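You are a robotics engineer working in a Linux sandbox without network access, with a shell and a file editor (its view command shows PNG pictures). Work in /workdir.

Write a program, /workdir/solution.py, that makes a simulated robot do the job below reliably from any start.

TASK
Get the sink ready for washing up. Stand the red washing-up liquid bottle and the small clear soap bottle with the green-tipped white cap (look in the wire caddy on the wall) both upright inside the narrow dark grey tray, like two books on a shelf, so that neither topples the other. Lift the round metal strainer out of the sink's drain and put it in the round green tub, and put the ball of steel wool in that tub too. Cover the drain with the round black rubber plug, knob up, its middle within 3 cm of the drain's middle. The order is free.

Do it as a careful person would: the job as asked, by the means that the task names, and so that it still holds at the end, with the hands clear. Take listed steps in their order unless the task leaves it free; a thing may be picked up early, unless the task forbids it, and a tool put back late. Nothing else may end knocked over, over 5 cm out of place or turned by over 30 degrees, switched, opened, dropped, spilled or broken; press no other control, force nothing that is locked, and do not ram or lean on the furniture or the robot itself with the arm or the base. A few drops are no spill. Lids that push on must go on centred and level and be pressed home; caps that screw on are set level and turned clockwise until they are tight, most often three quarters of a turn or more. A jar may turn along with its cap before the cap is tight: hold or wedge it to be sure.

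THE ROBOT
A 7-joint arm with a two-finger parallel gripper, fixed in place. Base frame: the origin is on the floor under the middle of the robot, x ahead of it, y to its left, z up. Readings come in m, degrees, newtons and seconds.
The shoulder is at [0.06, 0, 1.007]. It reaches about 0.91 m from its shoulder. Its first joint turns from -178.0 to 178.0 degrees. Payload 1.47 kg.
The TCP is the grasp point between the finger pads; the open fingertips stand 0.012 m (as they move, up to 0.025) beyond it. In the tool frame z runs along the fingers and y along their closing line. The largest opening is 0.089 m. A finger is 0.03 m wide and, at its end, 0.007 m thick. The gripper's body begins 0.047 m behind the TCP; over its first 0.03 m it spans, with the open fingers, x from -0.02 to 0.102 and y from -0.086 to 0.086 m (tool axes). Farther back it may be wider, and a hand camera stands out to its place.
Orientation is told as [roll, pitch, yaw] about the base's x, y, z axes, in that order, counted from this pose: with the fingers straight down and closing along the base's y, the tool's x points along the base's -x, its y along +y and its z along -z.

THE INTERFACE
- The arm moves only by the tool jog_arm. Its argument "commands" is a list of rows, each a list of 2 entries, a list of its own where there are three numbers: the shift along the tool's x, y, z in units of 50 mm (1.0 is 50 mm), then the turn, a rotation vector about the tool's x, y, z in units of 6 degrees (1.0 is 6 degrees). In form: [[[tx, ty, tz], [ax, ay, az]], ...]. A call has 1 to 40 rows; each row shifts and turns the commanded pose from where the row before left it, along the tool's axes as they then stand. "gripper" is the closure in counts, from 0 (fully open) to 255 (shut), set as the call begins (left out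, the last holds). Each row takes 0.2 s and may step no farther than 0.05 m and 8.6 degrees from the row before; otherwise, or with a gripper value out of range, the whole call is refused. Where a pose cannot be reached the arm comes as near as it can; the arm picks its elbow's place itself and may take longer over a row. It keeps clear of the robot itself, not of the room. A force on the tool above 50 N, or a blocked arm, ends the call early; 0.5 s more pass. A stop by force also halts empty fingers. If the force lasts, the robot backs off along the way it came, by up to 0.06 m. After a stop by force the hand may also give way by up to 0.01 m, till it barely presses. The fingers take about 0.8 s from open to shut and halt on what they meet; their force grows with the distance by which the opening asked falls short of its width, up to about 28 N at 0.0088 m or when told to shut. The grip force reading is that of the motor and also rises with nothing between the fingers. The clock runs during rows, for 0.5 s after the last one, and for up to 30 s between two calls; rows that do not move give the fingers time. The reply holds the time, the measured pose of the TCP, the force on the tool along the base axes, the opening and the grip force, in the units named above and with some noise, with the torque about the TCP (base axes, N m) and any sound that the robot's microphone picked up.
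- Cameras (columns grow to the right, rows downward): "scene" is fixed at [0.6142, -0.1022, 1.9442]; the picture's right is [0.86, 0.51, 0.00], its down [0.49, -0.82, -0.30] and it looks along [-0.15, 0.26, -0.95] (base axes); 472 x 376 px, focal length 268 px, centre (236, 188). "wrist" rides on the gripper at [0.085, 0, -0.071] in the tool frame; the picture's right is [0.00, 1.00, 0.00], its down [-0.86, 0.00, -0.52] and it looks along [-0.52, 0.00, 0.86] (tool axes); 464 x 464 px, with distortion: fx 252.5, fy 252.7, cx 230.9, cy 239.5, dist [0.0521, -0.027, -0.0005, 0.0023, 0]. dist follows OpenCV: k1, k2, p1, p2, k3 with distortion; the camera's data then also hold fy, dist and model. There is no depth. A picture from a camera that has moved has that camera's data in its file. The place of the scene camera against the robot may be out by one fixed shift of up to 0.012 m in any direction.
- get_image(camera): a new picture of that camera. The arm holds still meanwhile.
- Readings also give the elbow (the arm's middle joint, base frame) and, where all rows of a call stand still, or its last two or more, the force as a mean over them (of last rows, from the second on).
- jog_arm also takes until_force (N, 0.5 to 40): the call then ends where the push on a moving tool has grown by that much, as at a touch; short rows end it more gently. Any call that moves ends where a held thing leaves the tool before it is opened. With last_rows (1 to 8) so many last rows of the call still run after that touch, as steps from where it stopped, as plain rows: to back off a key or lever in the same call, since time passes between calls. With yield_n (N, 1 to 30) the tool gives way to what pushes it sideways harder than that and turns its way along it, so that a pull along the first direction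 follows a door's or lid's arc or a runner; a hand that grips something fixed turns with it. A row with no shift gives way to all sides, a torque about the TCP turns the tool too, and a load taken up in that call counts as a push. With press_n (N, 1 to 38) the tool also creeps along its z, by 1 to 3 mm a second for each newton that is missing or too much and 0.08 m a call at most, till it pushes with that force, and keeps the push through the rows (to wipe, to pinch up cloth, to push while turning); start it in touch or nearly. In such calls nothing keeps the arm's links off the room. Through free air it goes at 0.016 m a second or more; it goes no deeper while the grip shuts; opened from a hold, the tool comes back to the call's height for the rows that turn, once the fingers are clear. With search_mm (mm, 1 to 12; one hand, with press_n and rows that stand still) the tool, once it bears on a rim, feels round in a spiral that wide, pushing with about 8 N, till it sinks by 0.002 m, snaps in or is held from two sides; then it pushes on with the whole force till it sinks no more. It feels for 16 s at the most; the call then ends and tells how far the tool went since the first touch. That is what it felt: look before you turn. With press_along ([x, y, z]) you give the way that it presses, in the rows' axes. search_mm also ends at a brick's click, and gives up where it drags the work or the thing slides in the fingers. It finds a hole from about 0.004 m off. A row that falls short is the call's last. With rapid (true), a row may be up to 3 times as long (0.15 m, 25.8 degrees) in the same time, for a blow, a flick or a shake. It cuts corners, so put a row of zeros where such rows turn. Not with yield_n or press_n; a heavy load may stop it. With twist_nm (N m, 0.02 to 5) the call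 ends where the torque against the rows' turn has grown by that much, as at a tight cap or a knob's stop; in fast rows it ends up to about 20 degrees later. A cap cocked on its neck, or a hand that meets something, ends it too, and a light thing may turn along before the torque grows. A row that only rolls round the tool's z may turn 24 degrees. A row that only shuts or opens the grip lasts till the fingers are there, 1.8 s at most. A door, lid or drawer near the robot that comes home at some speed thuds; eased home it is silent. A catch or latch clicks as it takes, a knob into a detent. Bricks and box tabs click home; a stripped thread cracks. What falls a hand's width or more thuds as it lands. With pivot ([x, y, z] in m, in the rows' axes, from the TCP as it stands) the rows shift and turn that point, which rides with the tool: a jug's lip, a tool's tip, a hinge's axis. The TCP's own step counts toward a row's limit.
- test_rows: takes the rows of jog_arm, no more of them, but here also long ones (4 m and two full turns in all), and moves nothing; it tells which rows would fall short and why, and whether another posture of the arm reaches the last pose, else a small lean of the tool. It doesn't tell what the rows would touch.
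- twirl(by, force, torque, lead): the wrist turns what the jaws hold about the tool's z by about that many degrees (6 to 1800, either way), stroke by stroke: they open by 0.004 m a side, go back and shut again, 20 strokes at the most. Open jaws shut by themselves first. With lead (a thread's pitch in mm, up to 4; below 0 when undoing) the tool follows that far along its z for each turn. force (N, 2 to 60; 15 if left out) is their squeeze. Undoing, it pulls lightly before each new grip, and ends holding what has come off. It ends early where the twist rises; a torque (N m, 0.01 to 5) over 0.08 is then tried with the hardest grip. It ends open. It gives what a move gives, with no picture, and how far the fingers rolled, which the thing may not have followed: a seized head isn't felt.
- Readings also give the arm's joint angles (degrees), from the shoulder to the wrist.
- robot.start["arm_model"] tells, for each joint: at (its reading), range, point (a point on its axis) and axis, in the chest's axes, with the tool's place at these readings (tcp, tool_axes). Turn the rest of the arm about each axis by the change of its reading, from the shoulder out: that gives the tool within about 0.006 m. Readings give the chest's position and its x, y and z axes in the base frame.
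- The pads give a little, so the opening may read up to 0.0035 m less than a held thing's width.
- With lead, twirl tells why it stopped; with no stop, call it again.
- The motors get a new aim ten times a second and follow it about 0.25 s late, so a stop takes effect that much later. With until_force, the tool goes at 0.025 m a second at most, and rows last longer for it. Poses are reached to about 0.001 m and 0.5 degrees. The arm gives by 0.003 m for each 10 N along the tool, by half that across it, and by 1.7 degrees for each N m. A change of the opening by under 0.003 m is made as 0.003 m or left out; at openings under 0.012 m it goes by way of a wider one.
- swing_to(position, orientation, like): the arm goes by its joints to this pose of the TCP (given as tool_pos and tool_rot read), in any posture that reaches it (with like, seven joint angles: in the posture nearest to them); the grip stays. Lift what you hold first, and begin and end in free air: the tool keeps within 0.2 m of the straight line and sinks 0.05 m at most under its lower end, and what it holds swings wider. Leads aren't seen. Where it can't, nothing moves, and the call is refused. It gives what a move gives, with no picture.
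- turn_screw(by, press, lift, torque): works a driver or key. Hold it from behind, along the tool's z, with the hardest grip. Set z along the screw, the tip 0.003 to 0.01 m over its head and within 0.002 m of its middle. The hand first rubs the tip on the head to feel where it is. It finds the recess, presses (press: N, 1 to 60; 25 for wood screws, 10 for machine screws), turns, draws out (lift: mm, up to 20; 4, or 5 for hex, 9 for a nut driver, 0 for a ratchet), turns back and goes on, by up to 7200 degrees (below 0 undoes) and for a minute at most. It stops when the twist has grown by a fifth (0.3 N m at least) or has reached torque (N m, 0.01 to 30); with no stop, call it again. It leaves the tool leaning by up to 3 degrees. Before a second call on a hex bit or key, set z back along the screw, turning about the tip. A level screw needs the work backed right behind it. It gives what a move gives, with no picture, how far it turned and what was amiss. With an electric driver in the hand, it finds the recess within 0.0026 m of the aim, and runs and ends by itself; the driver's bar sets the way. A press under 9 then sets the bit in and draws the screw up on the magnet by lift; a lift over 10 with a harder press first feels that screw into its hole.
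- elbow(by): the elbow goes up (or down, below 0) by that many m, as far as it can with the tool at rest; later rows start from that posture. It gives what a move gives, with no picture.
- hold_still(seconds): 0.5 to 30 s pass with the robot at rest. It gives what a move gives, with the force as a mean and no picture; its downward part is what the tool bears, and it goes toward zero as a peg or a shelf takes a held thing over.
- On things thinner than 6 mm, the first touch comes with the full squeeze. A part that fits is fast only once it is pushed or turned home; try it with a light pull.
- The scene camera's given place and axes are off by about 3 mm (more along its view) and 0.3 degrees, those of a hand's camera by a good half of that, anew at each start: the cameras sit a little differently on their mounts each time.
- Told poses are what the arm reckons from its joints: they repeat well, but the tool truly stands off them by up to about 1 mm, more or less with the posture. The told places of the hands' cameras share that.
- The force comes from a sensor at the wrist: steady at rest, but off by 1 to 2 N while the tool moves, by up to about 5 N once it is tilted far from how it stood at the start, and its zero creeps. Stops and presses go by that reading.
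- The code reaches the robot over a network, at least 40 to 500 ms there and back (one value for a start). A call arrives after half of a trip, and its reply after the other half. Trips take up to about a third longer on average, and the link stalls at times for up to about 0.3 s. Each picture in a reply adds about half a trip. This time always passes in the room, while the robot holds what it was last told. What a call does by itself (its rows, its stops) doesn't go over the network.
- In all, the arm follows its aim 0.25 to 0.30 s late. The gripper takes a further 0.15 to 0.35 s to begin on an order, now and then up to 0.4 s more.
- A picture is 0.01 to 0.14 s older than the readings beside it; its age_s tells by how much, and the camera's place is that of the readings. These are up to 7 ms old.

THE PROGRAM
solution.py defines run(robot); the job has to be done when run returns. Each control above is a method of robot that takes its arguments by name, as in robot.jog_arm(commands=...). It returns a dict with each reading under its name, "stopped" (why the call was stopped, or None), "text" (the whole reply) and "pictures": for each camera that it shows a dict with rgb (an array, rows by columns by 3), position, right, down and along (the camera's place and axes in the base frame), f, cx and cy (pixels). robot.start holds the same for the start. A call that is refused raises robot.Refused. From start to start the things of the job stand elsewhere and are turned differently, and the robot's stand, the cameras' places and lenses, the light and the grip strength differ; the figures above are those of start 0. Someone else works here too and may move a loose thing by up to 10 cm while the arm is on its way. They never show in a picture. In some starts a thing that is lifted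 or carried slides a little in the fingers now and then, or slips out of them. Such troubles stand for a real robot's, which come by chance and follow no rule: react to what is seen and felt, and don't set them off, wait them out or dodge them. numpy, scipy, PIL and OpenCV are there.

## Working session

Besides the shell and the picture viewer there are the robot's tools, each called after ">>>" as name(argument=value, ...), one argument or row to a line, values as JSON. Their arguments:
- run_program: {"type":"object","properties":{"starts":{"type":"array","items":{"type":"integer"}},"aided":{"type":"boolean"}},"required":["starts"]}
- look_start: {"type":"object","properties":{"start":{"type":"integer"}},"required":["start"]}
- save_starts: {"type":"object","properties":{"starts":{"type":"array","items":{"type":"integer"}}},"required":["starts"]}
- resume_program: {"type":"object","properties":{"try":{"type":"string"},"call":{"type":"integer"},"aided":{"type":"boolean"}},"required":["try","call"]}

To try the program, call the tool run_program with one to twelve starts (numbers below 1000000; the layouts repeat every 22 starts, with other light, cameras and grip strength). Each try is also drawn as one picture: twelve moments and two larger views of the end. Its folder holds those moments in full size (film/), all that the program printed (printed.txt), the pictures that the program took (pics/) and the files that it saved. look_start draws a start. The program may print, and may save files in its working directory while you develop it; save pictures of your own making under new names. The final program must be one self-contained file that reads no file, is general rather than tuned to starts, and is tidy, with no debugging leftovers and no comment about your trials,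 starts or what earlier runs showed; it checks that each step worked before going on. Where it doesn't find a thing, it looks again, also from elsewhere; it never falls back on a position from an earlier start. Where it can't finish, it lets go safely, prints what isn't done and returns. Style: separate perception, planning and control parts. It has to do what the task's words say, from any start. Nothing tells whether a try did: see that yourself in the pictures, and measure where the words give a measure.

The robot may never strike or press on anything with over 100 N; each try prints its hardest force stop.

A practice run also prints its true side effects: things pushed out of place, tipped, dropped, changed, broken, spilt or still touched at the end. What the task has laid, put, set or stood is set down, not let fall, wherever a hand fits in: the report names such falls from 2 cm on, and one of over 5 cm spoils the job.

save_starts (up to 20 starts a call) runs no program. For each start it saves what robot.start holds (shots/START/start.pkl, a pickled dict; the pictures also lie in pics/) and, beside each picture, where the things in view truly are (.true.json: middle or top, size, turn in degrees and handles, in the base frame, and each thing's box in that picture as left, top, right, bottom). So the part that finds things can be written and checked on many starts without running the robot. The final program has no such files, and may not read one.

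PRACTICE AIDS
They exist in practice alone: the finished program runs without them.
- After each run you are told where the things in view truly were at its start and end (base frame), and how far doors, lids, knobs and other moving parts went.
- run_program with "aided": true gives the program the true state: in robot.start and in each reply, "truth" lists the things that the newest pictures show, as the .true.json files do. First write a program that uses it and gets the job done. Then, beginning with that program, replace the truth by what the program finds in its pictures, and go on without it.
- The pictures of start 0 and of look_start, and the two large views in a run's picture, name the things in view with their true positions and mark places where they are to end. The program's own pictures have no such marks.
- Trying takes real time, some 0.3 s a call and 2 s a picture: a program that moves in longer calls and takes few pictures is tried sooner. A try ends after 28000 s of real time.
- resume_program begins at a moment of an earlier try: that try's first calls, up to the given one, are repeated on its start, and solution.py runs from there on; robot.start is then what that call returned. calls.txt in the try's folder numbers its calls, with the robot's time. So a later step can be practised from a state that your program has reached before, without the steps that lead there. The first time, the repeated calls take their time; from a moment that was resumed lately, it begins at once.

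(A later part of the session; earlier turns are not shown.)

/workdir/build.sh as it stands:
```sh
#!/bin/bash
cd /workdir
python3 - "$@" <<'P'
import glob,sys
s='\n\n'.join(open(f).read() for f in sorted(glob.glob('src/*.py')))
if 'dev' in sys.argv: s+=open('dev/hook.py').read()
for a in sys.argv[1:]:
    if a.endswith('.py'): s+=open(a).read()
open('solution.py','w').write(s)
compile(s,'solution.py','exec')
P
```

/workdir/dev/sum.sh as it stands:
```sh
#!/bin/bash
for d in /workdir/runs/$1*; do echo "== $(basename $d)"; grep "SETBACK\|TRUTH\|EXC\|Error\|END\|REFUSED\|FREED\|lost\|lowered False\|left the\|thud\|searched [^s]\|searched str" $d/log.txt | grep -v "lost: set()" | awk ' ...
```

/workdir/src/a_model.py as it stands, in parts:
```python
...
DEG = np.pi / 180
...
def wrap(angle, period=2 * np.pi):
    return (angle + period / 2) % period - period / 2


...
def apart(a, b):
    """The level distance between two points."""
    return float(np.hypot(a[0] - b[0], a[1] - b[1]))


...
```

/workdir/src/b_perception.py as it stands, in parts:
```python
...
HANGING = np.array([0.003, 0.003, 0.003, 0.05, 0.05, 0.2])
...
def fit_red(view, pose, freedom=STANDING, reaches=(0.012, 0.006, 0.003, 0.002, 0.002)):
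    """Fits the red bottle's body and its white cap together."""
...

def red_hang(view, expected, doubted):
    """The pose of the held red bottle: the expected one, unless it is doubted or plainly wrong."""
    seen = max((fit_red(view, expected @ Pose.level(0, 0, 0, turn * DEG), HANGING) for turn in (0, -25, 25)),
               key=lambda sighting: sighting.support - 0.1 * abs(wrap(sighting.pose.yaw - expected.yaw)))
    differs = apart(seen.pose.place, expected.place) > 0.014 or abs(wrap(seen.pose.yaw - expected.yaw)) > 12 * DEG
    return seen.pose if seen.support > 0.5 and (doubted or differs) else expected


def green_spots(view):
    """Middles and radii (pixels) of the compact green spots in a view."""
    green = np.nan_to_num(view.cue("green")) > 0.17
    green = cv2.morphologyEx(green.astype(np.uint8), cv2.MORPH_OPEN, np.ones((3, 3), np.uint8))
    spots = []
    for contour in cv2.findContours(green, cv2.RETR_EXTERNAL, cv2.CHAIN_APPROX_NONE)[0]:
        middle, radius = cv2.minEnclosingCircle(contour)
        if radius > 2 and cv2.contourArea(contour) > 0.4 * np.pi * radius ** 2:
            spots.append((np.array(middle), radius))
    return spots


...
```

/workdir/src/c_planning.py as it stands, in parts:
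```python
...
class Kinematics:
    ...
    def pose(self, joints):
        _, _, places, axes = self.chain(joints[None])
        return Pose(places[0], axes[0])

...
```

```bash
cd /workdir && python3 - <<'P'
s=open('src/b_perception.py').read()
a=s.index('def red_hang'); b=s.index('def green_spots')
s=s[:a]+'''def red_hang(view, expected, doubted):
    """The pose of the held red bottle: the expected one, unless it is doubted or plainly wrong."""
    seen = fit_red(view, expected, HANGING)
    differs = (apart(seen.pose.place, expected.place) > 0.014
               or abs(wrap(seen.pose.yaw - expected.yaw)) > 12 * DEG)
    return seen.pose if seen.support > 0.5 and (doubted or differs) else expected


'''+s[b:]
open('src/b_perception.py','w').write(s)
P
cd dev && python3 e8.py; cd .. && ./build.sh dev
```

```text
56 56
{'name': 'washing-up liquid bottle', 'centre': [0.569, 0.047, 1.05], 'size': [0.078, 0.05, 0.203], 'yaw': 125.0, 'tilt': 0, 'foot_top_z': [0.948, 1.152]}
nominal mean [-0.4 -0.  -0.4  0.1] rms [1.1 1.6 0.7 1.9] max [2.8 3.2 1.3 4.9]
[('009_17:021', 3), ('010_1:023', 3), ('010_11:030', 17), ('010_11:031', 17), ('010_11:032', 10), ('010_11:033', 8), ('010_11:034', 5), ('010_11:035', 5), ('010_12:023', 2), ('010_17:024', 3), ('010_8:027', 3), ('010_9:023', 2), ('010_9:024', 2), ('010_9:027', 2), ('010_9:028', 2), ('010_9:031', 2)]
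hang mean [-0.4 -0.  -0.4  0.1] rms [1.1 1.6 0.7 1.9] max [2.8 3.2 1.3 4.9]
hang doubted mean [-0.3 -1.4  0.1 -0.2] rms [1.7 2.9 1.3 1.9] max [3.5 5.5 2.8 4.3]
010_11:030 [21.2  8.7 -1.3] -17.0
010_11:031 [18.4 -0.9 -4.4] -30.0
010_11:032 [18.5  3.5 -2.3] -31.0
010_11:033 [15.5  2.  -2.1] -26.0
010_11:034 [11.  -2.7 -0.7] -16.0
010_11:035 [10.6 -1.5 -0.2] -14.0
```

>>> run_program(
  starts=[0,2,3,4,10,14,16,18,19,20,21],
  aided=true,
)

```text
start 0: the program ran to its end; ended at 270 s after 166 calls; force stops 0; side effects: none; picture: runs/011_start0/film.png
truly, at the start (base frame, m): washing-up liquid bottle middle [0.597, -0.158, 0.921], turned 51.0 degrees; door tray top [0.648, 0.053, 0.824], turned -58.0 degrees; dish soap bottle middle [0.497, 0.647, 0.995], turned -84.0 degrees; drain strainer middle [0.389, 0.456, 0.629], turned -45.0 degrees; small plastic tub middle [0.772, -0.182, 0.852], turned -46.0 degrees; steel scourer middle [0.82, -0.042, 0.835], turned -45.0 degrees; sink plug middle [0.514, -0.056, 0.835], turned -74.0 degrees; plug hole top [0.389, 0.456, 0.654], turned -45.0 degrees; cap of the red washing-up liquid bottle middle [0.597, -0.158, 1.018], turned 51.0 degrees; storage tray middle [0.648, 0.053, 0.861], turned -58.0 degrees
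truly, at the end (base frame, m): washing-up liquid bottle middle [0.62, 0.092, 0.925], turned 128.0 degrees; door tray top [0.648, 0.053, 0.824], turned -58.0 degrees; dish soap bottle middle [0.673, 0.013, 0.875], turned 126.0 degrees; drain strainer middle [0.759, -0.187, 0.851], turned -92.0 degrees; small plastic tub middle [0.772, -0.182, 0.852], turned -46.0 degrees; steel scourer middle [0.802, -0.193, 0.839], turned 5.0 degrees; sink plug middle [0.387, 0.458, 0.669], turned -3.0 degrees; plug hole top [0.389, 0.456, 0.654], turned -45.0 degrees; cap of the red washing-up liquid bottle middle [0.62, 0.092, 1.022], turned 128.0 degrees; soap bottle cap middle [0.673, 0.013, 0.932], turned 126.0 degrees; storage tray middle [0.648, 0.053, 0.861], turned -58.0 degrees; swivel spout middle [0.588, 0.367, 0.958], turned to 41.0 degrees (shut 41.0, open 0.0); wire utensil holder middle [0.809, 0.212, 0.935], turned -45.0 degrees; rubber band middle [0.59, 0.422, 1.026]; microfibre towel middle [0.712, 0.391, 1.189], its own corners [[0.681, 0.44, 1.033], [0.759, 0.363, 1.072], [0.732, 0.354, 1.079], [0.681, 0.404, 1.063]], 6% lying open; mixer lever middle [0.594, 0.468, 1.071], turned to -0.0 degrees (shut 0.0, open 24.0)
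truly, parts that move: swivel spout turns from 41 (shut) to 0 (open) degrees: 41 at the start, 41 to 41 on the way, 41 at the end; mixer lever turns from 0 (shut) to 24 (open) degrees: -0 at the start, -0 to -0 on the way, -0 at the end; filter tap knob turns from 0 (shut) to 90 (open) degrees: -0 at the start, -0 to -0 on the way, -0 at the end; hot-cold swing of the mixer lever turns from 41 (shut) to -41 (open) degrees: 41 at the start, 41 to 41 on the way, 41 at the end; top drawer of the right unit slides from 0 (shut) to 455 (open) mm: 0 at the start, 0 to 0 on the way, 0 at the end

start 2: the program ran to its end; ended at 284 s after 155 calls; force stops 0; side effects: none; picture: runs/011_start2/film.png
truly, at the start (base frame, m): washing-up liquid bottle middle [0.357, -0.571, 0.921], turned 89.0 degrees; door tray top [0.475, -0.449, 0.824], turned 114.0 degrees; dish soap bottle middle [0.745, 0.05, 0.995], turned -90.0 degrees; drain strainer middle [0.547, -0.003, 0.629], turned -90.0 degrees; small plastic tub middle [0.317, -0.722, 0.852], turned -18.0 degrees; steel scourer middle [0.5, -0.66, 0.835], turned -90.0 degrees; sink plug middle [0.316, -0.446, 0.835], turned -85.0 degrees; plug hole top [0.547, -0.003, 0.654], turned -90.0 degrees; cap of the red washing-up liquid bottle middle [0.357, -0.571, 1.018], turned 89.0 degrees; rubber band end middle [0.629, -0.234, 0.985]; rubber band middle [0.666, -0.17, 1.026]; microfibre towel middle [0.73, -0.277, 1.189], its own corners [[0.743, -0.221, 1.033], [0.744, -0.33, 1.072], [0.718, -0.318, 1.079], [0.717, -0.247, 1.063]], 6% lying open; rubber band middle [0.669, -0.167, 1.025]; swivel spout middle [0.626, -0.207, 0.958], turned to 41.0 degrees (shut 41.0, open 0.0); rubber band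 middle [0.674, -0.163, 1.025]; rubber band middle [0.677, -0.16, 1.025]
truly, at the end (base frame, m): washing-up liquid bottle middle [0.459, -0.409, 0.925], turned 115.0 degrees; door tray top [0.475, -0.449, 0.824], turned 114.0 degrees; dish soap bottle middle [0.494, -0.493, 0.875], turned 111.0 degrees; drain strainer middle [0.313, -0.717, 0.847], turned -146.0 degrees; small plastic tub middle [0.318, -0.729, 0.852], turned -18.0 degrees; steel scourer middle [0.331, -0.765, 0.839], turned -94.0 degrees; sink plug middle [0.549, -0.005, 0.669], turned -23.0 degrees; plug hole top [0.547, -0.003, 0.654], turned -90.0 degrees; cap of the red washing-up liquid bottle middle [0.459, -0.409, 1.022], turned 115.0 degrees; soap bottle cap middle [0.494, -0.493, 0.932], turned 111.0 degrees; storage tray middle [0.475, -0.449, 0.861], turned 114.0 degrees; swivel spout middle [0.626, -0.207, 0.958], turned to 41.0 degrees (shut 41.0, open 0.0); wire utensil holder middle [0.672, -0.472, 0.935], turned -90.0 degrees; microfibre towel middle [0.73, -0.277, 1.189], its own corners [[0.743, -0.221, 1.033], [0.744, -0.33, 1.072], [0.718, -0.318, 1.079], [0.717, -0.247, 1.063]], 6% lying open; mixer lever middle [0.7, -0.14, 1.071], turned to -0.0 degrees (shut 0.0, open 24.0); cutting board middle [0.778, -0.5, 0.949], turned -90.0 degrees
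truly, parts that move: swivel spout turns from 41 (shut) to 0 (open) degrees: 41 at the start, 41 to 41 on the way, 41 at the end; filter tap knob turns from 0 (shut) to 90 (open) degrees: -0 at the start, -0 to -0 on the way, -0 at the end; mixer lever turns from 0 (shut) to 24 (open) degrees: -0 at the start, -0 to -0 on the way, -0 at the end; hot-cold swing of the mixer lever turns from 41 (shut) to -41 (open) degrees: 41 at the start, 41 to 41 on the way, 41 at the end; top drawer of the right unit slides from 0 (shut) to 455 (open) mm: 0 at the start, 0 to 0 on the way, 0 at the end

start 3: the program ran to its end; ended at 334 s after 158 calls; force stops 0; side effects: none; picture: runs/011_start3/film.png
truly, at the start (base frame, m): washing-up liquid bottle middle [0.28, -0.569, 0.921], turned -32.0 degrees; door tray top [0.51, -0.423, 0.824], turned -93.0 degrees; dish soap bottle middle [0.757, 0.039, 0.995], turned 1.0 degrees; drain strainer middle [0.547, -0.003, 0.629], turned -90.0 degrees; small plastic tub middle [0.291, -0.721, 0.852], turned 0.0 degrees; steel scourer middle [0.476, -0.702, 0.835], turned 0.0 degrees; sink plug middle [0.28, -0.402, 0.835], turned 80.0 degrees; plug hole top [0.547, -0.003, 0.654], turned -90.0 degrees; cap of the red washing-up liquid bottle middle [0.28, -0.569, 1.018], turned -32.0 degrees
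truly, at the end (base frame, m): washing-up liquid bottle middle [0.512, -0.379, 0.925], turned 88.0 degrees; door tray top [0.51, -0.423, 0.824], turned -93.0 degrees; dish soap bottle middle [0.508, -0.47, 0.875], turned -92.0 degrees; drain strainer middle [0.279, -0.711, 0.855], turned -145.0 degrees; small plastic tub middle [0.292, -0.725, 0.852], turned 1.0 degrees; steel scourer middle [0.301, -0.762, 0.839], turned 37.0 degrees; sink plug middle [0.549, -0.002, 0.669], turned 141.0 degrees; plug hole top [0.547, -0.003, 0.654], turned -90.0 degrees; cap of the red washing-up liquid bottle middle [0.512, -0.379, 1.022], turned 88.0 degrees; soap bottle cap middle [0.508, -0.47, 0.932], turned -92.0 degrees; rubber band end middle [0.629, -0.234, 0.985]; storage tray middle [0.51, -0.423, 0.861], turned -93.0 degrees; swivel spout middle [0.626, -0.207, 0.958], turned to 41.0 degrees (shut 41.0, open 0.0); rubber band middle [0.666, -0.17, 1.026]; microfibre towel middle [0.73, -0.277, 1.189], its own corners [[0.743, -0.221, 1.033], [0.744, -0.33, 1.072], [0.718, -0.318, 1.079], [0.717, -0.247, 1.063]], 6% lying open; wire utensil holder middle [0.672, -0.472, 0.935], turned -90.0 degrees
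truly, parts that move: swivel spout turns from 41 (shut) to 0 (open) degrees: 41 at the start, 41 to 41 on the way, 41 at the end; filter tap knob turns from 0 (shut) to 90 (open) degrees: -0 at the start, -0 to -0 on the way, -0 at the end; mixer lever turns from 0 (shut) to 24 (open) degrees: -0 at the start, -0 to -0 on the way, -0 at the end; hot-cold swing of the mixer lever turns from 41 (shut) to -41 (open) degrees: 41 at the start, 41 to 41 on the way, 41 at the end; top drawer of the right unit slides from 0 (shut) to 455 (open) mm: 0 at the start, 0 to 0 on the way, 0 at the end

start 4: the program ran to its end; ended at 269 s after 146 calls; force stops 0; side effects: none; picture: runs/011_start4/film.png
truly, at the start (base frame, m): washing-up liquid bottle middle [0.329, -0.487, 0.921], turned 12.0 degrees; door tray top [0.578, -0.382, 0.824], turned -83.0 degrees; dish soap bottle middle [0.815, 0.098, 0.995], turned 82.0 degrees; drain strainer middle [0.597, 0.047, 0.629], turned -90.0 degrees; small plastic tub middle [0.43, -0.69, 0.852], turned -90.0 degrees; steel scourer middle [0.55, -0.61, 0.835], turned -90.0 degrees; sink plug middle [0.425, -0.355, 0.835], turned 76.0 degrees; plug hole top [0.597, 0.047, 0.654], turned -90.0 degrees; rubber band middle [0.716, -0.12, 1.026]; rubber band end middle [0.679, -0.184, 0.985]; rubber band middle [0.719, -0.117, 1.025]; swivel spout middle [0.676, -0.157, 0.958], turned to 41.0 degrees (shut 41.0, open 0.0); rubber band middle [0.724, -0.113, 1.025]; rubber band middle [0.727, -0.11, 1.025]; rubber band middle [0.73, -0.107, 1.025]; rubber band middle [0.733, -0.105, 1.024]
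truly, at the end (base frame, m): washing-up liquid bottle middle [0.584, -0.427, 0.925], turned 99.0 degrees; door tray top [0.578, -0.382, 0.824], turned -83.0 degrees; dish soap bottle middle [0.572, -0.334, 0.875], turned 91.0 degrees; drain strainer middle [0.342, -0.691, 0.852], turned -131.0 degrees; small plastic tub middle [0.353, -0.695, 0.852], turned -90.0 degrees; steel scourer middle [0.373, -0.719, 0.839], turned -49.0 degrees; sink plug middle [0.6, 0.048, 0.669], turned 126.0 degrees; plug hole top [0.597, 0.047, 0.654], turned -90.0 degrees; cap of the red washing-up liquid bottle middle [0.584, -0.427, 1.022], turned 99.0 degrees; soap bottle cap middle [0.572, -0.334, 0.932], turned 91.0 degrees; rubber band end middle [0.679, -0.184, 0.985]; storage tray middle [0.578, -0.382, 0.861], turned -83.0 degrees; swivel spout middle [0.676, -0.157, 0.958], turned to 41.0 degrees (shut 41.0, open 0.0); microfibre towel middle [0.78, -0.227, 1.189], its own corners [[0.793, -0.171, 1.033], [0.794, -0.28, 1.072], [0.768, -0.268, 1.079], [0.767, -0.197, 1.063]], 6% lying open; wire utensil holder middle [0.722, -0.422, 0.935], turned -90.0 degrees; mixer lever middle [0.75, -0.09, 1.071], turned to -0.0 degrees (shut 0.0, open 24.0)
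truly, parts that move: swivel spout turns from 41 (shut) to 0 (open) degrees: 41 at the start, 41 to 41 on the way, 41 at the end; filter tap knob turns from 0 (shut) to 90 (open) degrees: -0 at the start, -0 to -0 on the way, -0 at the end; mixer lever turns from 0 (shut) to 24 (open) degrees: -0 at the start, -0 to -0 on the way, -0 at the end; top drawer of the right unit slides from 0 (shut) to 455 (open) mm: 0 at the start, 0 to 0 on the way, 0 at the end

start 10: the program ran to its end; ended at 284 s after 168 calls; force stops 0; side effects: none; picture: runs/011_start10/film.png
truly, at the start (base frame, m): washing-up liquid bottle middle [0.292, -0.423, 0.921], turned 1.0 degrees; door tray top [0.527, -0.318, 0.824], turned -88.0 degrees; dish soap bottle middle [0.754, 0.181, 0.995], turned -16.0 degrees; drain strainer middle [0.547, 0.147, 0.629], turned -90.0 degrees; small plastic tub middle [0.29, -0.576, 0.852], turned 154.0 degrees; steel scourer middle [0.492, -0.619, 0.835], turned 95.0 degrees; sink plug middle [0.265, -0.287, 0.835], turned 94.0 degrees; plug hole top [0.547, 0.147, 0.654], turned -90.0 degrees; rubber band middle [0.666, -0.02, 1.026]; rubber band middle [0.669, -0.017, 1.025]; rubber band middle [0.674, -0.013, 1.025]; rubber band middle [0.677, -0.01, 1.025]; mixer lever middle [0.7, 0.01, 1.071], turned to -0.0 degrees (shut 0.0, open 24.0); rubber band middle [0.68, -0.007, 1.025]; rubber band end middle [0.629, -0.084, 0.985]; rubber band middle [0.683, -0.005, 1.024]
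truly, at the end (base frame, m): washing-up liquid bottle middle [0.522, -0.272, 0.925], turned 91.0 degrees; door tray top [0.527, -0.318, 0.824], turned -88.0 degrees; dish soap bottle middle [0.53, -0.367, 0.875], turned -83.0 degrees; drain strainer middle [0.282, -0.576, 0.851], turned -124.0 degrees; small plastic tub middle [0.29, -0.576, 0.852], turned 154.0 degrees; steel scourer middle [0.317, -0.601, 0.839], turned 82.0 degrees; sink plug middle [0.55, 0.148, 0.669], turned 170.0 degrees; plug hole top [0.547, 0.147, 0.654], turned -90.0 degrees; cap of the red washing-up liquid bottle middle [0.522, -0.272, 1.022], turned 91.0 degrees; soap bottle cap middle [0.53, -0.367, 0.932], turned -83.0 degrees; storage tray middle [0.527, -0.318, 0.861], turned -88.0 degrees; wire utensil holder middle [0.672, -0.322, 0.935], turned -90.0 degrees; swivel spout middle [0.626, -0.057, 0.958], turned to 41.0 degrees (shut 41.0, open 0.0); microfibre towel middle [0.73, -0.127, 1.189], its own corners [[0.743, -0.071, 1.033], [0.744, -0.18, 1.072], [0.718, -0.168, 1.079], [0.717, -0.097, 1.063]], 6% lying open; cutting board middle [0.778, -0.35, 0.949], turned -90.0 degrees; mixer lever middle [0.7, 0.01, 1.071], turned to -0.0 degrees (shut 0.0, open 24.0)
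truly, parts that move: mixer lever turns from 0 (shut) to 24 (open) degrees: -0 at the start, -0 to -0 on the way, -0 at the end; swivel spout turns from 41 (shut) to 0 (open) degrees: 41 at the start, 41 to 41 on the way, 41 at the end; filter tap knob turns from 0 (shut) to 90 (open) degrees: -0 at the start, -0 to -0 on the way, -0 at the end; hot-cold swing of the mixer lever turns from 41 (shut) to -41 (open) degrees: 41 at the start, 41 to 41 on the way, 41 at the end; top drawer of the right unit slides from 0 (shut) to 455 (open) mm: 0 at the start, 0 to 0 on the way, 0 at the end

start 14: the program ran to its end; ended at 265 s after 148 calls; force stops 0; side effects: none; picture: runs/011_start14/film.png
truly, at the start (base frame, m): washing-up liquid bottle middle [0.36, -0.487, 0.921], turned 16.0 degrees; door tray top [0.486, -0.436, 0.824], turned 89.0 degrees; dish soap bottle middle [0.745, 0.1, 0.995], turned -90.0 degrees; drain strainer middle [0.547, 0.047, 0.629], turned -90.0 degrees; small plastic tub middle [0.279, -0.673, 0.852], turned 92.0 degrees; steel scourer middle [0.464, -0.645, 0.835], turned -15.0 degrees; sink plug middle [0.3, -0.328, 0.835], turned -121.0 degrees; plug hole top [0.547, 0.047, 0.654], turned -90.0 degrees; mixer lever middle [0.7, -0.09, 1.071], turned to -0.0 degrees (shut 0.0, open 24.0); rubber band middle [0.666, -0.12, 1.026]; rubber band middle [0.669, -0.117, 1.025]; rubber band middle [0.674, -0.113, 1.025]; rubber band middle [0.677, -0.11, 1.025]; rubber band middle [0.68, -0.107, 1.025]; rubber band middle [0.683, -0.105, 1.024]; hot-cold swing of the mixer lever middle [0.71, -0.081, 1.051], turned to 41.0 degrees (shut 41.0, open -41.0)
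truly, at the end (base frame, m): washing-up liquid bottle middle [0.487, -0.392, 0.925], turned 88.0 degrees; dish soap bottle middle [0.487, -0.486, 0.875], turned 91.0 degrees; drain strainer middle [0.271, -0.666, 0.85], turned -143.0 degrees; small plastic tub middle [0.279, -0.674, 0.852], turned 92.0 degrees; steel scourer middle [0.291, -0.708, 0.839], turned -4.0 degrees; sink plug middle [0.55, 0.048, 0.669], turned -63.0 degrees; plug hole top [0.547, 0.047, 0.654], turned -90.0 degrees; cap of the red washing-up liquid bottle middle [0.487, -0.392, 1.022], turned 88.0 degrees; soap bottle cap middle [0.487, -0.486, 0.932], turned 91.0 degrees; storage tray middle [0.486, -0.436, 0.861], turned 89.0 degrees; wire utensil holder middle [0.672, -0.422, 0.935], turned -90.0 degrees; swivel spout middle [0.626, -0.157, 0.958], turned to 41.0 degrees (shut 41.0, open 0.0); microfibre towel middle [0.73, -0.227, 1.189], its own corners [[0.743, -0.171, 1.033], [0.744, -0.28, 1.072], [0.718, -0.268, 1.079], [0.717, -0.197, 1.063]], 6% lying open; cutting board middle [0.778, -0.45, 0.949], turned -90.0 degrees; mixer lever middle [0.7, -0.09, 1.071], turned to -0.0 degrees (shut 0.0, open 24.0); lace curtain middle [0.811, -0.478, 1.293], its own corners [[0.804, -0.246, 1.083], [0.809, -0.71, 1.084], [0.811, -0.705, 1.503], [0.8, -0.25, 1.503]], 4% lying open
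truly, parts that move: mixer lever turns from 0 (shut) to 24 (open) degrees: -0 at the start, -0 to -0 on the way, -0 at the end; hot-cold swing of the mixer lever turns from 41 (shut) to -41 (open) degrees: 41 at the start, 41 to 41 on the way, 41 at the end; swivel spout turns from 41 (shut) to 0 (open) degrees: 41 at the start, 41 to 41 on the way, 41 at the end; filter tap knob turns from 0 (shut) to 90 (open) degrees: -0 at the start, -0 to -0 on the way, -0 at the end; top drawer of the right unit slides from 0 (shut) to 455 (open) mm: 0 at the start, 0 to 0 on the way, 0 at the end

start 16: the program ran to its end; ended at 299 s after 152 calls; force stops 0; side effects: none; picture: runs/011_start16/film.png
truly, at the start (base frame, m): washing-up liquid bottle middle [0.283, -0.534, 0.921], turned -11.0 degrees; door tray top [0.456, -0.461, 0.824], turned -94.0 degrees; dish soap bottle middle [0.767, 0.049, 0.995], turned 109.0 degrees; drain strainer middle [0.547, -0.003, 0.629], turned -90.0 degrees; small plastic tub middle [0.294, -0.684, 0.852], turned 77.0 degrees; steel scourer middle [0.482, -0.671, 0.835], turned 84.0 degrees; sink plug middle [0.332, -0.384, 0.835], turned -9.0 degrees; plug hole top [0.547, -0.003, 0.654], turned -90.0 degrees; rubber band end middle [0.629, -0.233, 0.985]; rubber band middle [0.666, -0.17, 1.026]; rubber band middle [0.669, -0.167, 1.025]; swivel spout middle [0.626, -0.207, 0.958], turned to 41.0 degrees (shut 41.0, open 0.0); rubber band middle [0.674, -0.162, 1.025]; rubber band middle [0.677, -0.16, 1.025]; rubber band middle [0.68, -0.157, 1.025]; mixer lever middle [0.7, -0.139, 1.071], turned to -0.0 degrees (shut 0.0, open 24.0)
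truly, at the end (base frame, m): washing-up liquid bottle middle [0.453, -0.507, 0.925], turned 89.0 degrees; door tray top [0.456, -0.461, 0.824], turned -94.0 degrees; dish soap bottle middle [0.46, -0.411, 0.875], turned 95.0 degrees; drain strainer middle [0.284, -0.685, 0.851], turned -112.0 degrees; small plastic tub middle [0.294, -0.684, 0.852], turned 77.0 degrees; steel scourer middle [0.325, -0.702, 0.839], turned 139.0 degrees; sink plug middle [0.548, -0.004, 0.669], turned 47.0 degrees; plug hole top [0.547, -0.003, 0.654], turned -90.0 degrees; cap of the red washing-up liquid bottle middle [0.453, -0.507, 1.022], turned 89.0 degrees; soap bottle cap middle [0.46, -0.411, 0.932], turned 95.0 degrees; storage tray middle [0.456, -0.461, 0.861], turned -94.0 degrees; swivel spout middle [0.626, -0.207, 0.958], turned to 41.0 degrees (shut 41.0, open 0.0); wire utensil holder middle [0.672, -0.472, 0.935], turned -90.0 degrees; rubber band middle [0.666, -0.17, 1.026]; rubber band middle [0.669, -0.167, 1.025]; microfibre towel middle [0.73, -0.277, 1.189], its own corners [[0.743, -0.221, 1.033], [0.744, -0.33, 1.072], [0.718, -0.318, 1.079], [0.717, -0.246, 1.063]], 6% lying open
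truly, parts that move: swivel spout turns from 41 (shut) to 0 (open) degrees: 41 at the start, 41 to 41 on the way, 41 at the end; mixer lever turns from 0 (shut) to 24 (open) degrees: -0 at the start, -0 to -0 on the way, -0 at the end; hot-cold swing of the mixer lever turns from 41 (shut) to -41 (open) degrees: 41 at the start, 41 to 41 on the way, 41 at the end; top drawer of the right unit slides from 0 (shut) to 455 (open) mm: 0 at the start, 0 to 0 on the way, 0 at the end; second drawer of the right unit slides from 0 (shut) to 455 (open) mm: 0 at the start, 0 to 0 on the way, 0 at the end; filter tap knob turns from 0 (shut) to 90 (open) degrees: -0 at the start, -0 to -0 on the way, -0 at the end

start 18: the program ran to its end; ended at 317 s after 183 calls; force stops 0; side effects: none; picture: runs/011_start18/film.png
truly, at the start (base frame, m): washing-up liquid bottle middle [0.257, -0.539, 0.921], turned -124.0 degrees; door tray top [0.422, -0.398, 0.824], turned 90.0 degrees; dish soap bottle middle [0.745, 0.1, 0.995], turned -90.0 degrees; drain strainer middle [0.547, 0.047, 0.629], turned -90.0 degrees; small plastic tub middle [0.345, -0.726, 0.852], turned 87.0 degrees; steel scourer middle [0.5, -0.61, 0.835], turned -90.0 degrees; sink plug middle [0.284, -0.358, 0.835], turned 14.0 degrees; plug hole top [0.547, 0.047, 0.654], turned -90.0 degrees; rubber band middle [0.666, -0.12, 1.026]; rubber band middle [0.669, -0.117, 1.025]; rubber band middle [0.674, -0.113, 1.025]; mixer lever middle [0.7, -0.09, 1.071], turned to -0.0 degrees (shut 0.0, open 24.0); rubber band end middle [0.629, -0.184, 0.985]; rubber band middle [0.677, -0.11, 1.025]; rubber band middle [0.68, -0.107, 1.025]; rubber band middle [0.683, -0.105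, 1.024]
truly, at the end (base frame, m): washing-up liquid bottle middle [0.42, -0.353, 0.925], turned -90.0 degrees; dish soap bottle middle [0.423, -0.447, 0.875], turned -87.0 degrees; drain strainer middle [0.336, -0.717, 0.855], turned -169.0 degrees; small plastic tub middle [0.347, -0.732, 0.852], turned 88.0 degrees; steel scourer middle [0.36, -0.768, 0.839], turned -52.0 degrees; sink plug middle [0.548, 0.047, 0.669], turned 68.0 degrees; plug hole top [0.547, 0.047, 0.654], turned -90.0 degrees; cap of the red washing-up liquid bottle middle [0.42, -0.353, 1.022], turned -90.0 degrees; soap bottle cap middle [0.423, -0.447, 0.932], turned -87.0 degrees; storage tray middle [0.422, -0.398, 0.861], turned 90.0 degrees; swivel spout middle [0.626, -0.157, 0.958], turned to 41.0 degrees (shut 41.0, open 0.0); wire utensil holder middle [0.672, -0.422, 0.935], turned -90.0 degrees; microfibre towel middle [0.73, -0.227, 1.189], its own corners [[0.743, -0.171, 1.033], [0.744, -0.28, 1.072], [0.718, -0.268, 1.079], [0.717, -0.197, 1.063]], 6% lying open; mixer lever middle [0.7, -0.09, 1.071], turned to -0.0 degrees (shut 0.0, open 24.0)
truly, parts that move: mixer lever turns from 0 (shut) to 24 (open) degrees: -0 at the start, -0 to -0 on the way, -0 at the end; swivel spout turns from 41 (shut) to 0 (open) degrees: 41 at the start, 41 to 41 on the way, 41 at the end; filter tap knob turns from 0 (shut) to 90 (open) degrees: -0 at the start, -0 to -0 on the way, -0 at the end; hot-cold swing of the mixer lever turns from 41 (shut) to -41 (open) degrees: 41 at the start, 41 to 41 on the way, 41 at the end; top drawer of the right unit slides from 0 (shut) to 455 (open) mm: 0 at the start, 0 to 0 on the way, 0 at the end

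start 19: the program ran to its end; ended at 308 s after 156 calls; force stops 0; side effects: none; picture: runs/011_start19/film.png
truly, at the start (base frame, m): washing-up liquid bottle middle [0.26, -0.538, 0.921], turned -91.0 degrees; door tray top [0.507, -0.41, 0.825], turned 115.0 degrees; dish soap bottle middle [0.767, 0.045, 0.995], turned 100.0 degrees; drain strainer middle [0.547, -0.003, 0.629], turned -90.0 degrees; small plastic tub middle [0.369, -0.73, 0.852], turned -8.0 degrees; steel scourer middle [0.5, -0.66, 0.835], turned -90.0 degrees; sink plug middle [0.287, -0.413, 0.835], turned -161.0 degrees; plug hole top [0.547, -0.003, 0.654], turned -90.0 degrees; rubber band end middle [0.629, -0.234, 0.985]; rubber band middle [0.666, -0.17, 1.026]; rubber band middle [0.669, -0.167, 1.025]; rubber band middle [0.674, -0.163, 1.025]; rubber band middle [0.677, -0.16, 1.025]; mixer lever middle [0.7, -0.14, 1.071], turned to -0.0 degrees (shut 0.0, open 24.0); swivel spout middle [0.626, -0.207, 0.958], turned to 41.0 degrees (shut 41.0, open 0.0); rubber band middle [0.68, -0.157, 1.025]
truly, at the end (base frame, m): washing-up liquid bottle middle [0.487, -0.371, 0.927], turned -65.0 degrees; door tray top [0.507, -0.41, 0.825], turned 115.0 degrees; dish soap bottle middle [0.528, -0.459, 0.876], turned 111.0 degrees; drain strainer middle [0.363, -0.721, 0.847], turned -161.0 degrees; small plastic tub middle [0.37, -0.733, 0.852], turned -8.0 degrees; steel scourer middle [0.39, -0.765, 0.839], turned -81.0 degrees; sink plug middle [0.549, -0.002, 0.669], turned -100.0 degrees; plug hole top [0.547, -0.003, 0.654], turned -90.0 degrees; cap of the red washing-up liquid bottle middle [0.487, -0.372, 1.024], turned -65.0 degrees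; soap bottle cap middle [0.528, -0.46, 0.933], turned 111.0 degrees; rubber band end middle [0.629, -0.234, 0.985]; storage tray middle [0.507, -0.411, 0.862], turned 115.0 degrees; swivel spout middle [0.626, -0.207, 0.958], turned to 41.0 degrees (shut 41.0, open 0.0); microfibre towel middle [0.73, -0.277, 1.189], its own corners [[0.743, -0.221, 1.033], [0.744, -0.33, 1.072], [0.718, -0.318, 1.079], [0.717, -0.247, 1.063]], 6% lying open; wire utensil holder middle [0.672, -0.472, 0.935], turned -90.0 degrees; mixer lever middle [0.7, -0.14, 1.071], turned to -0.0 degrees (shut 0.0, open 24.0)
truly, parts that move: mixer lever turns from 0 (shut) to 24 (open) degrees: -0 at the start, -0 to -0 on the way, -0 at the end; swivel spout turns from 41 (shut) to 0 (open) degrees: 41 at the start, 41 to 41 on the way, 41 at the end; filter tap knob turns from 0 (shut) to 90 (open) degrees: -0 at the start, -0 to -0 on the way, -0 at the end; hot-cold swing of the mixer lever turns from 41 (shut) to -41 (open) degrees: 41 at the start, 41 to 41 on the way, 41 at the end; top drawer of the right unit slides from 0 (shut) to 455 (open) mm: 0 at the start, 0 to 0 on the way, 0 at the end

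start 20: the program ran to its end; ended at 282 s after 151 calls; force stops 0; side effects: none; picture: runs/011_start20/film.png
truly, at the start (base frame, m): washing-up liquid bottle middle [0.324, -0.496, 0.921], turned -12.0 degrees; door tray top [0.483, -0.351, 0.824], turned -101.0 degrees; dish soap bottle middle [0.745, 0.15, 0.995], turned -90.0 degrees; drain strainer middle [0.547, 0.097, 0.629], turned -90.0 degrees; small plastic tub middle [0.322, -0.642, 0.852], turned -10.0 degrees; steel scourer middle [0.5, -0.56, 0.835], turned -90.0 degrees; sink plug middle [0.286, -0.293, 0.835], turned -15.0 degrees; plug hole top [0.547, 0.097, 0.654], turned -90.0 degrees; mixer lever middle [0.7, -0.04, 1.071], turned to -0.0 degrees (shut 0.0, open 24.0); rubber band middle [0.666, -0.07, 1.026]; rubber band middle [0.669, -0.067, 1.025]; rubber band middle [0.674, -0.063, 1.025]; rubber band middle [0.677, -0.06, 1.025]; rubber band middle [0.68, -0.057, 1.025]; rubber band middle [0.683, -0.055, 1.024]; hot-cold swing of the mixer lever middle [0.71, -0.031, 1.051], turned to 41.0 degrees (shut 41.0, open -41.0)
truly, at the end (base frame, m): washing-up liquid bottle middle [0.469, -0.395, 0.925], turned 78.0 degrees; door tray top [0.483, -0.351, 0.824], turned -101.0 degrees; dish soap bottle middle [0.491, -0.3, 0.875], turned -99.0 degrees; drain strainer middle [0.313, -0.633, 0.851], turned -143.0 degrees; small plastic tub middle [0.323, -0.643, 0.852], turned -9.0 degrees; steel scourer middle [0.338, -0.669, 0.839], turned -39.0 degrees; sink plug middle [0.552, 0.101, 0.669], turned 92.0 degrees; plug hole top [0.547, 0.097, 0.654], turned -90.0 degrees; cap of the red washing-up liquid bottle middle [0.469, -0.395, 1.022], turned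 78.0 degrees; soap bottle cap middle [0.491, -0.3, 0.932], turned -99.0 degrees; storage tray middle [0.483, -0.351, 0.861], turned -101.0 degrees; swivel spout middle [0.626, -0.107, 0.958], turned to 41.0 degrees (shut 41.0, open 0.0); wire utensil holder middle [0.672, -0.372, 0.935], turned -90.0 degrees; microfibre towel middle [0.73, -0.177, 1.189], its own corners [[0.743, -0.121, 1.033], [0.744, -0.23, 1.072], [0.718, -0.218, 1.079], [0.717, -0.147, 1.063]], 6% lying open; mixer lever middle [0.7, -0.04, 1.071], turned to -0.0 degrees (shut 0.0, open 24.0); cutting board middle [0.778, -0.4, 0.949], turned -90.0 degrees
truly, parts that move: mixer lever turns from 0 (shut) to 24 (open) degrees: -0 at the start, -0 to -0 on the way, -0 at the end; hot-cold swing of the mixer lever turns from 41 (shut) to -41 (open) degrees: 41 at the start, 41 to 41 on the way, 41 at the end; swivel spout turns from 41 (shut) to 0 (open) degrees: 41 at the start, 41 to 41 on the way, 41 at the end; filter tap knob turns from 0 (shut) to 90 (open) degrees: -0 at the start, -0 to -0 on the way, -0 at the end; top drawer of the right unit slides from 0 (shut) to 455 (open) mm: 0 at the start, 0 to 0 on the way, 0 at the end

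start 21: the program ran to its end; ended at 266 s after 147 calls; force stops 0; side effects: none; picture: runs/011_start21/film.png
truly, at the start (base frame, m): washing-up liquid bottle middle [0.377, -0.511, 0.921], turned -167.0 degrees; door tray top [0.63, -0.416, 0.824], turned 86.0 degrees; dish soap bottle middle [0.845, 0.1, 0.995], turned -90.0 degrees; drain strainer middle [0.647, 0.047, 0.629], turned -90.0 degrees; small plastic tub middle [0.412, -0.71, 0.852], turned -72.0 degrees; steel scourer middle [0.6, -0.61, 0.835], turned -90.0 degrees; sink plug middle [0.45, -0.369, 0.835], turned 20.0 degrees; plug hole top [0.647, 0.047, 0.654], turned -90.0 degrees; cap of the red washing-up liquid bottle middle [0.377, -0.511, 1.018], turned -167.0 degrees
truly, at the end (base frame, m): washing-up liquid bottle middle [0.627, -0.459, 0.925], turned -97.0 degrees; door tray top [0.63, -0.416, 0.824], turned 86.0 degrees; dish soap bottle middle [0.632, -0.367, 0.875], turned -96.0 degrees; drain strainer middle [0.403, -0.699, 0.852], turned -162.0 degrees; small plastic tub middle [0.412, -0.71, 0.852], turned -72.0 degrees; steel scourer middle [0.425, -0.731, 0.839], turned -160.0 degrees; sink plug middle [0.649, 0.048, 0.669], turned 68.0 degrees; plug hole top [0.647, 0.047, 0.654], turned -90.0 degrees; cap of the red washing-up liquid bottle middle [0.627, -0.459, 1.022], turned -97.0 degrees; soap bottle cap middle [0.632, -0.367, 0.932], turned -96.0 degrees; storage tray middle [0.63, -0.416, 0.861], turned 86.0 degrees; swivel spout middle [0.726, -0.157, 0.958], turned to 41.0 degrees (shut 41.0, open 0.0); wire utensil holder middle [0.772, -0.422, 0.935], turned -90.0 degrees; microfibre towel middle [0.83, -0.227, 1.189], its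 own corners [[0.843, -0.171, 1.033], [0.844, -0.28, 1.072], [0.818, -0.268, 1.079], [0.817, -0.197, 1.063]], 6% lying open; mixer lever middle [0.8, -0.09, 1.071], turned to -0.0 degrees (shut 0.0, open 24.0); cutting board middle [0.878, -0.45, 0.949], turned -90.0 degrees
truly, parts that move: swivel spout turns from 41 (shut) to 0 (open) degrees: 41 at the start, 41 to 41 on the way, 41 at the end; filter tap knob turns from 0 (shut) to 90 (open) degrees: -0 at the start, -0 to -0 on the way, -0 at the end; mixer lever turns from 0 (shut) to 24 (open) degrees: -0 at the start, -0 to -0 on the way, -0 at the end; hot-cold swing of the mixer lever turns from 41 (shut) to -41 (open) degrees: 41 at the start, 41 to 41 on the way, 41 at the end; top drawer of the right unit slides from 0 (shut) to 455 (open) mm: 0 at the start, 0 to 0 on the way, 0 at the end; second drawer of the right unit slides from 0 (shut) to 455 (open) mm: 0 at the start, 0 to 0 on the way, 0 at the end
```

```bash
cd /workdir && dev/sum.sh 011
```

```text
== 011_start0
 205.6    TRUTH wool [0.797, -0.192, 0.839] -> [0.802, -0.193, 0.839] yaw 2.0 5.0 tilt 0
 222.4    TRUTH plug [0.514, -0.056, 0.835] -> [0.566, -0.073, 0.835] yaw -74.0 -75.0 tilt 0
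 222.4    TRUTH plug [0.566, -0.073, 0.835] -> [0.58, -0.077, 0.835] yaw -75.0 -76.0 tilt 0
 227.0 searched plug
 269.8 END cpu 18 undone [] {'wool': 1, 'soap': 1, 'red': 1, 'strainer': 1, 'plug': 1}
== 011_start10
  99.4    jog_arm [0.2923, -0.4189, 1.0846] w 0.0059 F [0.2, -0.2, -0.2]  stopped in row 9: the held thing left the tool; the comm
  99.4 SETBACK in pick the red slipped
 104.0 FREED
 234.0    TRUTH strainer [0.276, -0.571, 0.865] -> [0.282, -0.576, 0.851] yaw -130.0 -124.0 tilt 33
 234.0    TRUTH wool [0.294, -0.587, 0.839] -> [0.317, -0.601, 0.839] yaw 91.0 82.0 tilt 0
 284.1 END cpu 22 undone [] {'soap': 1, 'red': 2, 'wool': 1, 'strainer': 1, 'plug': 1}
== 011_start14
 211.3    TRUTH wool [0.288, -0.703, 0.839] -> [0.291, -0.707, 0.839] yaw -4.0 -4.0 tilt 0
 264.8 END cpu 19 undone [] {'soap': 1, 'red': 1, 'wool': 1, 'strainer': 1, 'plug': 1}
== 011_start16
 234.9    TRUTH wool [0.32, -0.701, 0.839] -> [0.325, -0.702, 0.839] yaw 140.0 139.0 tilt 0
 298.2 END cpu 18 undone [] {'wool': 1, 'soap': 1, 'red': 1, 'strainer': 1, 'plug': 1}
== 011_start18
  58.1 SETBACK in line_up the tray isn't where it was
  76.8 FREED
  92.1 searched tray
 260.4    TRUTH tub [0.345, -0.726, 0.852] -> [0.347, -0.732, 0.852] yaw 87.0 88.0 tilt 0
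 260.4    TRUTH wool [0.355, -0.759, 0.839] -> [0.36, -0.768, 0.839] yaw -54.0 -52.0 tilt 0
 316.6 END cpu 27 undone [] {'soap': 2, 'red': 1, 'wool': 1, 'strainer': 1, 'plug': 1}
== 011_start19
 156.8    TRUTH wool [0.5, -0.66, 0.835] -> [0.46, -0.612, 0.835] yaw -90.0 -90.0 tilt 0
 163.5 searched wool
 247.3    TRUTH wool [0.384, -0.76, 0.839] -> [0.389, -0.765, 0.839] yaw -74.0 -79.0 tilt 0
 307.8 END cpu 20 undone [] {'soap': 1, 'red': 1, 'wool': 1, 'strainer': 1, 'plug': 1}
== 011_start2
 159.4    TRUTH wool [0.5, -0.66, 0.835] -> [0.498, -0.665, 0.837] yaw -90.0 -84.0 tilt 8
 223.2    TRUTH tub [0.317, -0.722, 0.852] -> [0.319, -0.729, 0.852] yaw -18.0 -18.0 tilt 0
 223.2    TRUTH wool [0.328, -0.757, 0.839] -> [0.332, -0.765, 0.839] yaw -93.0 -94.0 tilt 0
 284.1 END cpu 19 undone [] {'soap': 1, 'red': 1, 'wool': 1, 'strainer': 1, 'plug': 1}
== 011_start20
 242.7    TRUTH plug [0.286, -0.293, 0.835] -> [0.29, -0.293, 0.835] yaw -15.0 -16.0 tilt 0
 281.2 END cpu 18 undone [] {'wool': 1, 'soap': 1, 'red': 1, 'strainer': 1, 'plug': 1}
== 011_start21
 213.1    TRUTH wool [0.42, -0.727, 0.839] -> [0.424, -0.73, 0.839] yaw -155.0 -159.0 tilt 0
 266.1 END cpu 18 undone [] {'soap': 1, 'red': 1, 'wool': 1, 'strainer': 1, 'plug': 1}
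== 011_start3
 170.3    TRUTH wool [0.476, -0.702, 0.835] -> [0.396, -0.642, 0.835] yaw 0.0 -4.0 tilt 0
 177.0 searched wool
 268.4    TRUTH tub [0.291, -0.721, 0.852] -> [0.292, -0.725, 0.852] yaw 0.0 1.0 tilt 0
 268.4    TRUTH wool [0.301, -0.754, 0.839] -> [0.303, -0.761, 0.839] yaw 30.0 31.0 tilt 0
 333.1 END cpu 19 undone [] {'soap': 1, 'red': 1, 'wool': 1, 'strainer': 1, 'plug': 1}
== 011_start4
  36.4    TRUTH tub [0.43, -0.69, 0.852] -> [0.353, -0.695, 0.852] yaw -90.0 -90.0 tilt 0
 214.3    TRUTH wool [0.368, -0.714, 0.839] -> [0.373, -0.719, 0.839] yaw -48.0 -48.0 tilt 0
 268.4 END cpu 17 undone [] {'wool': 1, 'soap': 1, 'red': 1, 'strainer': 1, 'plug': 1}
```

```bash
cd /workdir && sed -n 1,75p runs/011_start18/log.txt | cut -c1-150; cat dev/mv.py dev/common.py
```

```text
   0.0   pic 1 find_kitchen/look_round
   0.0     find red 0.45 sup 1.00 vis 0.71 err -19.5 -4.6 0.5 yaw -15.1
   0.0     find tray 0.45 sup 1.00 vis 1.00 
   0.0     find tub 0.45 sup 0.74 vis 1.00 err -19.4 -3.7 -0.0
   0.0     find plug 0.45 sup 0.89 vis 1.00 err -17.9 -5.8 0.5
   5.1   pic 2 find_kitchen
   5.1     find strainer 0.02 sup 0.83 vis 1.00 err 0.7 -0.1 0.0
   5.1 room err 1.2 0.4 0.0 yaw -0.5
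   8.9   pic 3 search
   8.9     find soap 0.09 sup 1.00 vis 1.00 err 1.7 -0.6 -0.5 yaw -90.0
  10.8   pic 4 search/measure_soap
  10.8     find soap 0.04 sup 1.00 vis 1.00 err 2.2 -0.4 -0.5 yaw -90.0
  12.7   pic 5 search/measure_soap
  12.7     find soap 0.04 sup 1.00 vis 1.00 err 1.0 -0.7 -0.5 yaw -90.0
  15.2   pic 6 search/measure_soap
  15.2     find soap 0.04 sup 1.00 vis 1.00 err 1.9 0.4 -0.5 yaw -90.0
  15.2 soap err 1.9 0.4 -0.5 yaw -2.0
  15.2 searched soap
  21.6   pic 7 survey
  21.6     find wool 0.45 sup 0.76 vis 1.00 err -3.0 1.2 -0.0
  21.6 order soap red wool strainer plug -1 cpu 7.2
  35.4   pic 8 pick/close_in/is_at
  35.4     find soap 0.04 sup 1.00 vis 1.00 err 1.1 -0.6 -0.5 yaw -90.0
  38.5   pic 9 pick/close_in/is_at
  38.5     find soap 0.04 sup 1.00 vis 1.00 err 0.8 -0.8 -0.5 yaw -90.0
  38.5 grasp soap az 19 lean 48 err 0.8 -0.8 -0.5 yaw -2.0
  45.4    jog_arm [0.7387, 0.0972, 1.0596] w 0.0303 F [0.3, 0.0, 0.1]  
  51.1 picked soap cpu 0.3
  58.1   pic 10 place/line_up/look_past_load
  58.1     find tray 0.04 sup 0.15 vis 0.52 err -48.0 -17.6 -0.0 yaw 66.6
  58.1     find tray 0.24 sup 0.17 vis 0.49 err -46.1 -13.5 -0.0 yaw 57.3
  58.1 SETBACK in line_up the tray isn't where it was
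  58.1 SETBACK in place the tray isn't where it was
  72.1    jog_arm [0.5241, -0.4676, 0.9364] w 0.0303 F [0.3, 0.1, 0.8]  stopped in row 11: TOUCH's l
  72.1 lowered True -0.2 mm
  74.6    REST soap [0.53, -0.465, 0.871] tilt 0
  76.8   pic 11 free_hand/release
  76.8     find soap 0.04 sup 1.00 vis 1.00 err 0.6 -0.0 0.5 yaw 88.0
  76.8 FREED
  82.1   pic 12 survey
  82.1 order soap red wool strainer plug -1 cpu 6.8
  92.1   pic 13 search
  92.1     find tray 0.22 sup 0.87 vis 0.99 err -0.3 0.5 -0.0 yaw 0.4
  92.1 searched tray
  96.3   pic 14 pick/close_in/is_at
  96.3     find soap 0.04 sup 1.00 vis 1.00 err -0.2 -0.4 0.5 yaw 88.0
  99.4   pic 15 pick/close_in/is_at
  99.4     find soap 0.04 sup 0.96 vis 1.00 err -0.7 -1.6 0.5 yaw 88.0
  99.4 grasp soap az -44 lean 37 err -0.7 -1.6 0.5 yaw -2.1
 106.3    jog_arm [0.5255, -0.4621, 0.9377] w 0.0311 F [0.2, 0.6, 0.2]  
 109.9 picked soap cpu 0.2
 112.4   pic 16 place/line_up/look_past_load
 112.4     find tray 0.04 sup 0.98 vis 0.62 err -0.0 0.1 -0.0 yaw 0.4
 113.8   pic 17 place/line_up/look_past_load
 113.8     find tray 0.04 sup 0.00 vis 0.23 err -0.2 0.1 -0.0 yaw 0.1
 113.8 lined soap az -43 lean 37 held err 0.1 -1.2 -0.2 yaw -1.7 tilt 0.2
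 125.5    jog_arm [0.4183, -0.4439, 0.9417] w 0.0311 F [-0.2, 0.4, 1.0]  stopped in row 12: TOUCH's l
 125.5 lowered True 0.0 mm
 127.9    REST soap [0.423, -0.447, 0.875] tilt 0
 130.1   pic 18 place/release
 130.1     find soap 0.04 sup 1.00 vis 1.00 err -0.5 -1.2 0.5 yaw 87.0
 130.1 placed soap cpu 0.5
 134.1   pic 19 survey
 134.1 order red wool strainer plug 1 cpu 2.1
 140.8   pic 20 pick/close_in/is_at
 140.8     find red 0.04 sup 0.87 vis 0.76 err -0.4 -0.7 0.5 yaw -0.9
 144.9   pic 21 pick/close_in/is_at
 144.9     find red 0.04 sup 0.88 vis 0.82 err -0.5 -0.7 0.5 yaw 1.1
 148.0   pic 22 pick/close_in/is_at
 148.0     find red 0.04 sup 0.86 vis 0.80 err -0.4 -0.8 0.5 yaw 0.2
 148.0 grasp red az -69 lean 25 err -0.4 -0.8 0.5 yaw 0.2
 155.1    jog_arm [0.2552, -0.5364, 1.0363] w 0.0303 F [-0.1, 0.6, 0.5]  
 159.5 picked red cpu 0.8
 161.7   pic 23 place/line_up/look_past_load
 161.7     find tray 0.04 sup 0.90 vis 0.87 err 0.2 0.7 -0.0 yaw 0.9
import pickle,sys,cv2,numpy as np,glob
# usage: mv.py run cols scale numbers...
d=glob.glob('/workdir/runs/%s*'%sys.argv[1])[0]; cols,sc=int(sys.argv[2]),float(sys.argv[3])
ns=[]
for a in sys.argv[4:]:
    if '-' in a: x,y=a.split('-'); ns+=range(int(x),int(y)+1)
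    else: ns.append(int(a))
ims=[]
for n in ns:
    try: r=pickle.load(open(f'{d}/v{n:03d}.pkl','rb'))
    except FileNotFoundError: continue
    im=np.zeros((464,472,3),np.uint8); a=r['picture']['rgb'][:,:,::-1]; im[:a.shape[0],:a.shape[1]]=a
    im=cv2.resize(im,None,fx=sc,fy=sc,interpolation=cv2.INTER_CUBIC if sc>1 else cv2.INTER_AREA); cv2.putText(im,'%d %s'%(n,r['tag'][-28:]),(5,16),0,0.5,(0,255,255),1); ims.append(im)
while len(ims)%cols: ims.append(ims[0]*0)
cv2.imwrite('/workdir/view/a.png',np.vstack([np.hstack(ims[i:i+cols]) for i in range(0,len(ims),cols)]))
import sys,glob,pickle,json,time
import numpy as np, cv2
np.set_printoptions(suppress=True,precision=4,linewidth=160)
def load_src(parts='abcde'):
    import types
    m=types.ModuleType('sol'); sys.modules['sol']=m
    for f in sorted(glob.glob('/workdir/src/*.py')):
        if f.split('/')[-1][0] in parts: exec(compile(open(f).read(),f,'exec'),m.__dict__)
    return m
NAMES={'washing-up liquid bottle':'red','dish soap bottle':'soap','drain strainer':'strainer','small plastic tub':'tub','steel scourer':'wool','sink plug':'plug','door tray':'tray','plug hole':'drain'}
def truth_of(S,things):
    out={}
    for t in things:
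        if t['name'] in NAMES:
            n=NAMES[t['name']]; c=t.get('centre',t.get('top')); z=t['foot_top_z'][0] if 'foot_top_z' in t else (0.82 if n=='tray' else 0)
            out[n]=S.Pose.level(c[0],c[1],z,np.radians(t['yaw']+(90 if n=='drain' else 0)))
    return out
def start(S,s):
    d=pickle.load(open(f'/workdir/shots/{s}/start.pkl','rb'))
    return d,truth_of(S,json.load(open(f'/workdir/shots/{s}/pics/000_scene.true.json'))['things'])
def tile(ims,cols):
    h=max(i.shape[0] for i in ims); w=max(i.shape[1] for i in ims)
    ims=[cv2.copyMakeBorder(i,0,h-i.shape[0],0,w-i.shape[1],0) for i in ims]
    while len(ims)%cols: ims.append(ims[0]*0)
    return np.vstack([np.hstack(ims[i:i+cols]) for i in range(0,len(ims),cols)])
def shot(S,run,n):
    d=glob.glob('/workdir/runs/%s*'%run)[0]
    r=pickle.load(open(f'{d}/v{n:03d}.pkl','rb')) if isinstance(n,int) else pickle.load(open(n,'rb'))
    return unpack(S,r)
def unpack(S,r):
    r['tool']=S.Pose(*r['tool']); r['room']=r['room'] and S.Pose(*r['room']); r['things']={k:S.Pose(*p) for k,p in r['things'].items()}
    r['load']=r['load'] and S.Load(r['load'][0],S.Pose(*r['load'][1:3]))
    v=S.View(r['picture'])
    if 'dist' in r['picture']: v.hide_hand(r['tool'],r['opening'])
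    r['view']=v
    r['T']=truth_of(S,r['truth'] or [])
    return r
def corpus(S,pattern='0*',tags=None):
    for f in sorted(glob.glob('/workdir/runs/%s/v*.pkl'%pattern)):
        r=pickle.load(open(f,'rb'))
        if not r['truth'] or 'dist' not in r['picture'] or (tags and not any(t in r['tag'] for t in tags)): continue
        r=unpack(S,r); r['id']=f.split('/')[-2].replace('_start','_')+':'+f[-7:-4]
        if r['load']:
            for sh in (S.SHAPES[r['load'].name],S.CAPS.get(r['load'].name)):
                if sh: r['view'].hide((r['tool']@r['load'].pose).outer(sh.points),margin=8)
        r['tilt']={NAMES[t['name']]:t.get('tilt',0) for t in r['truth'] if t['name'] in NAMES}
        yield r
```

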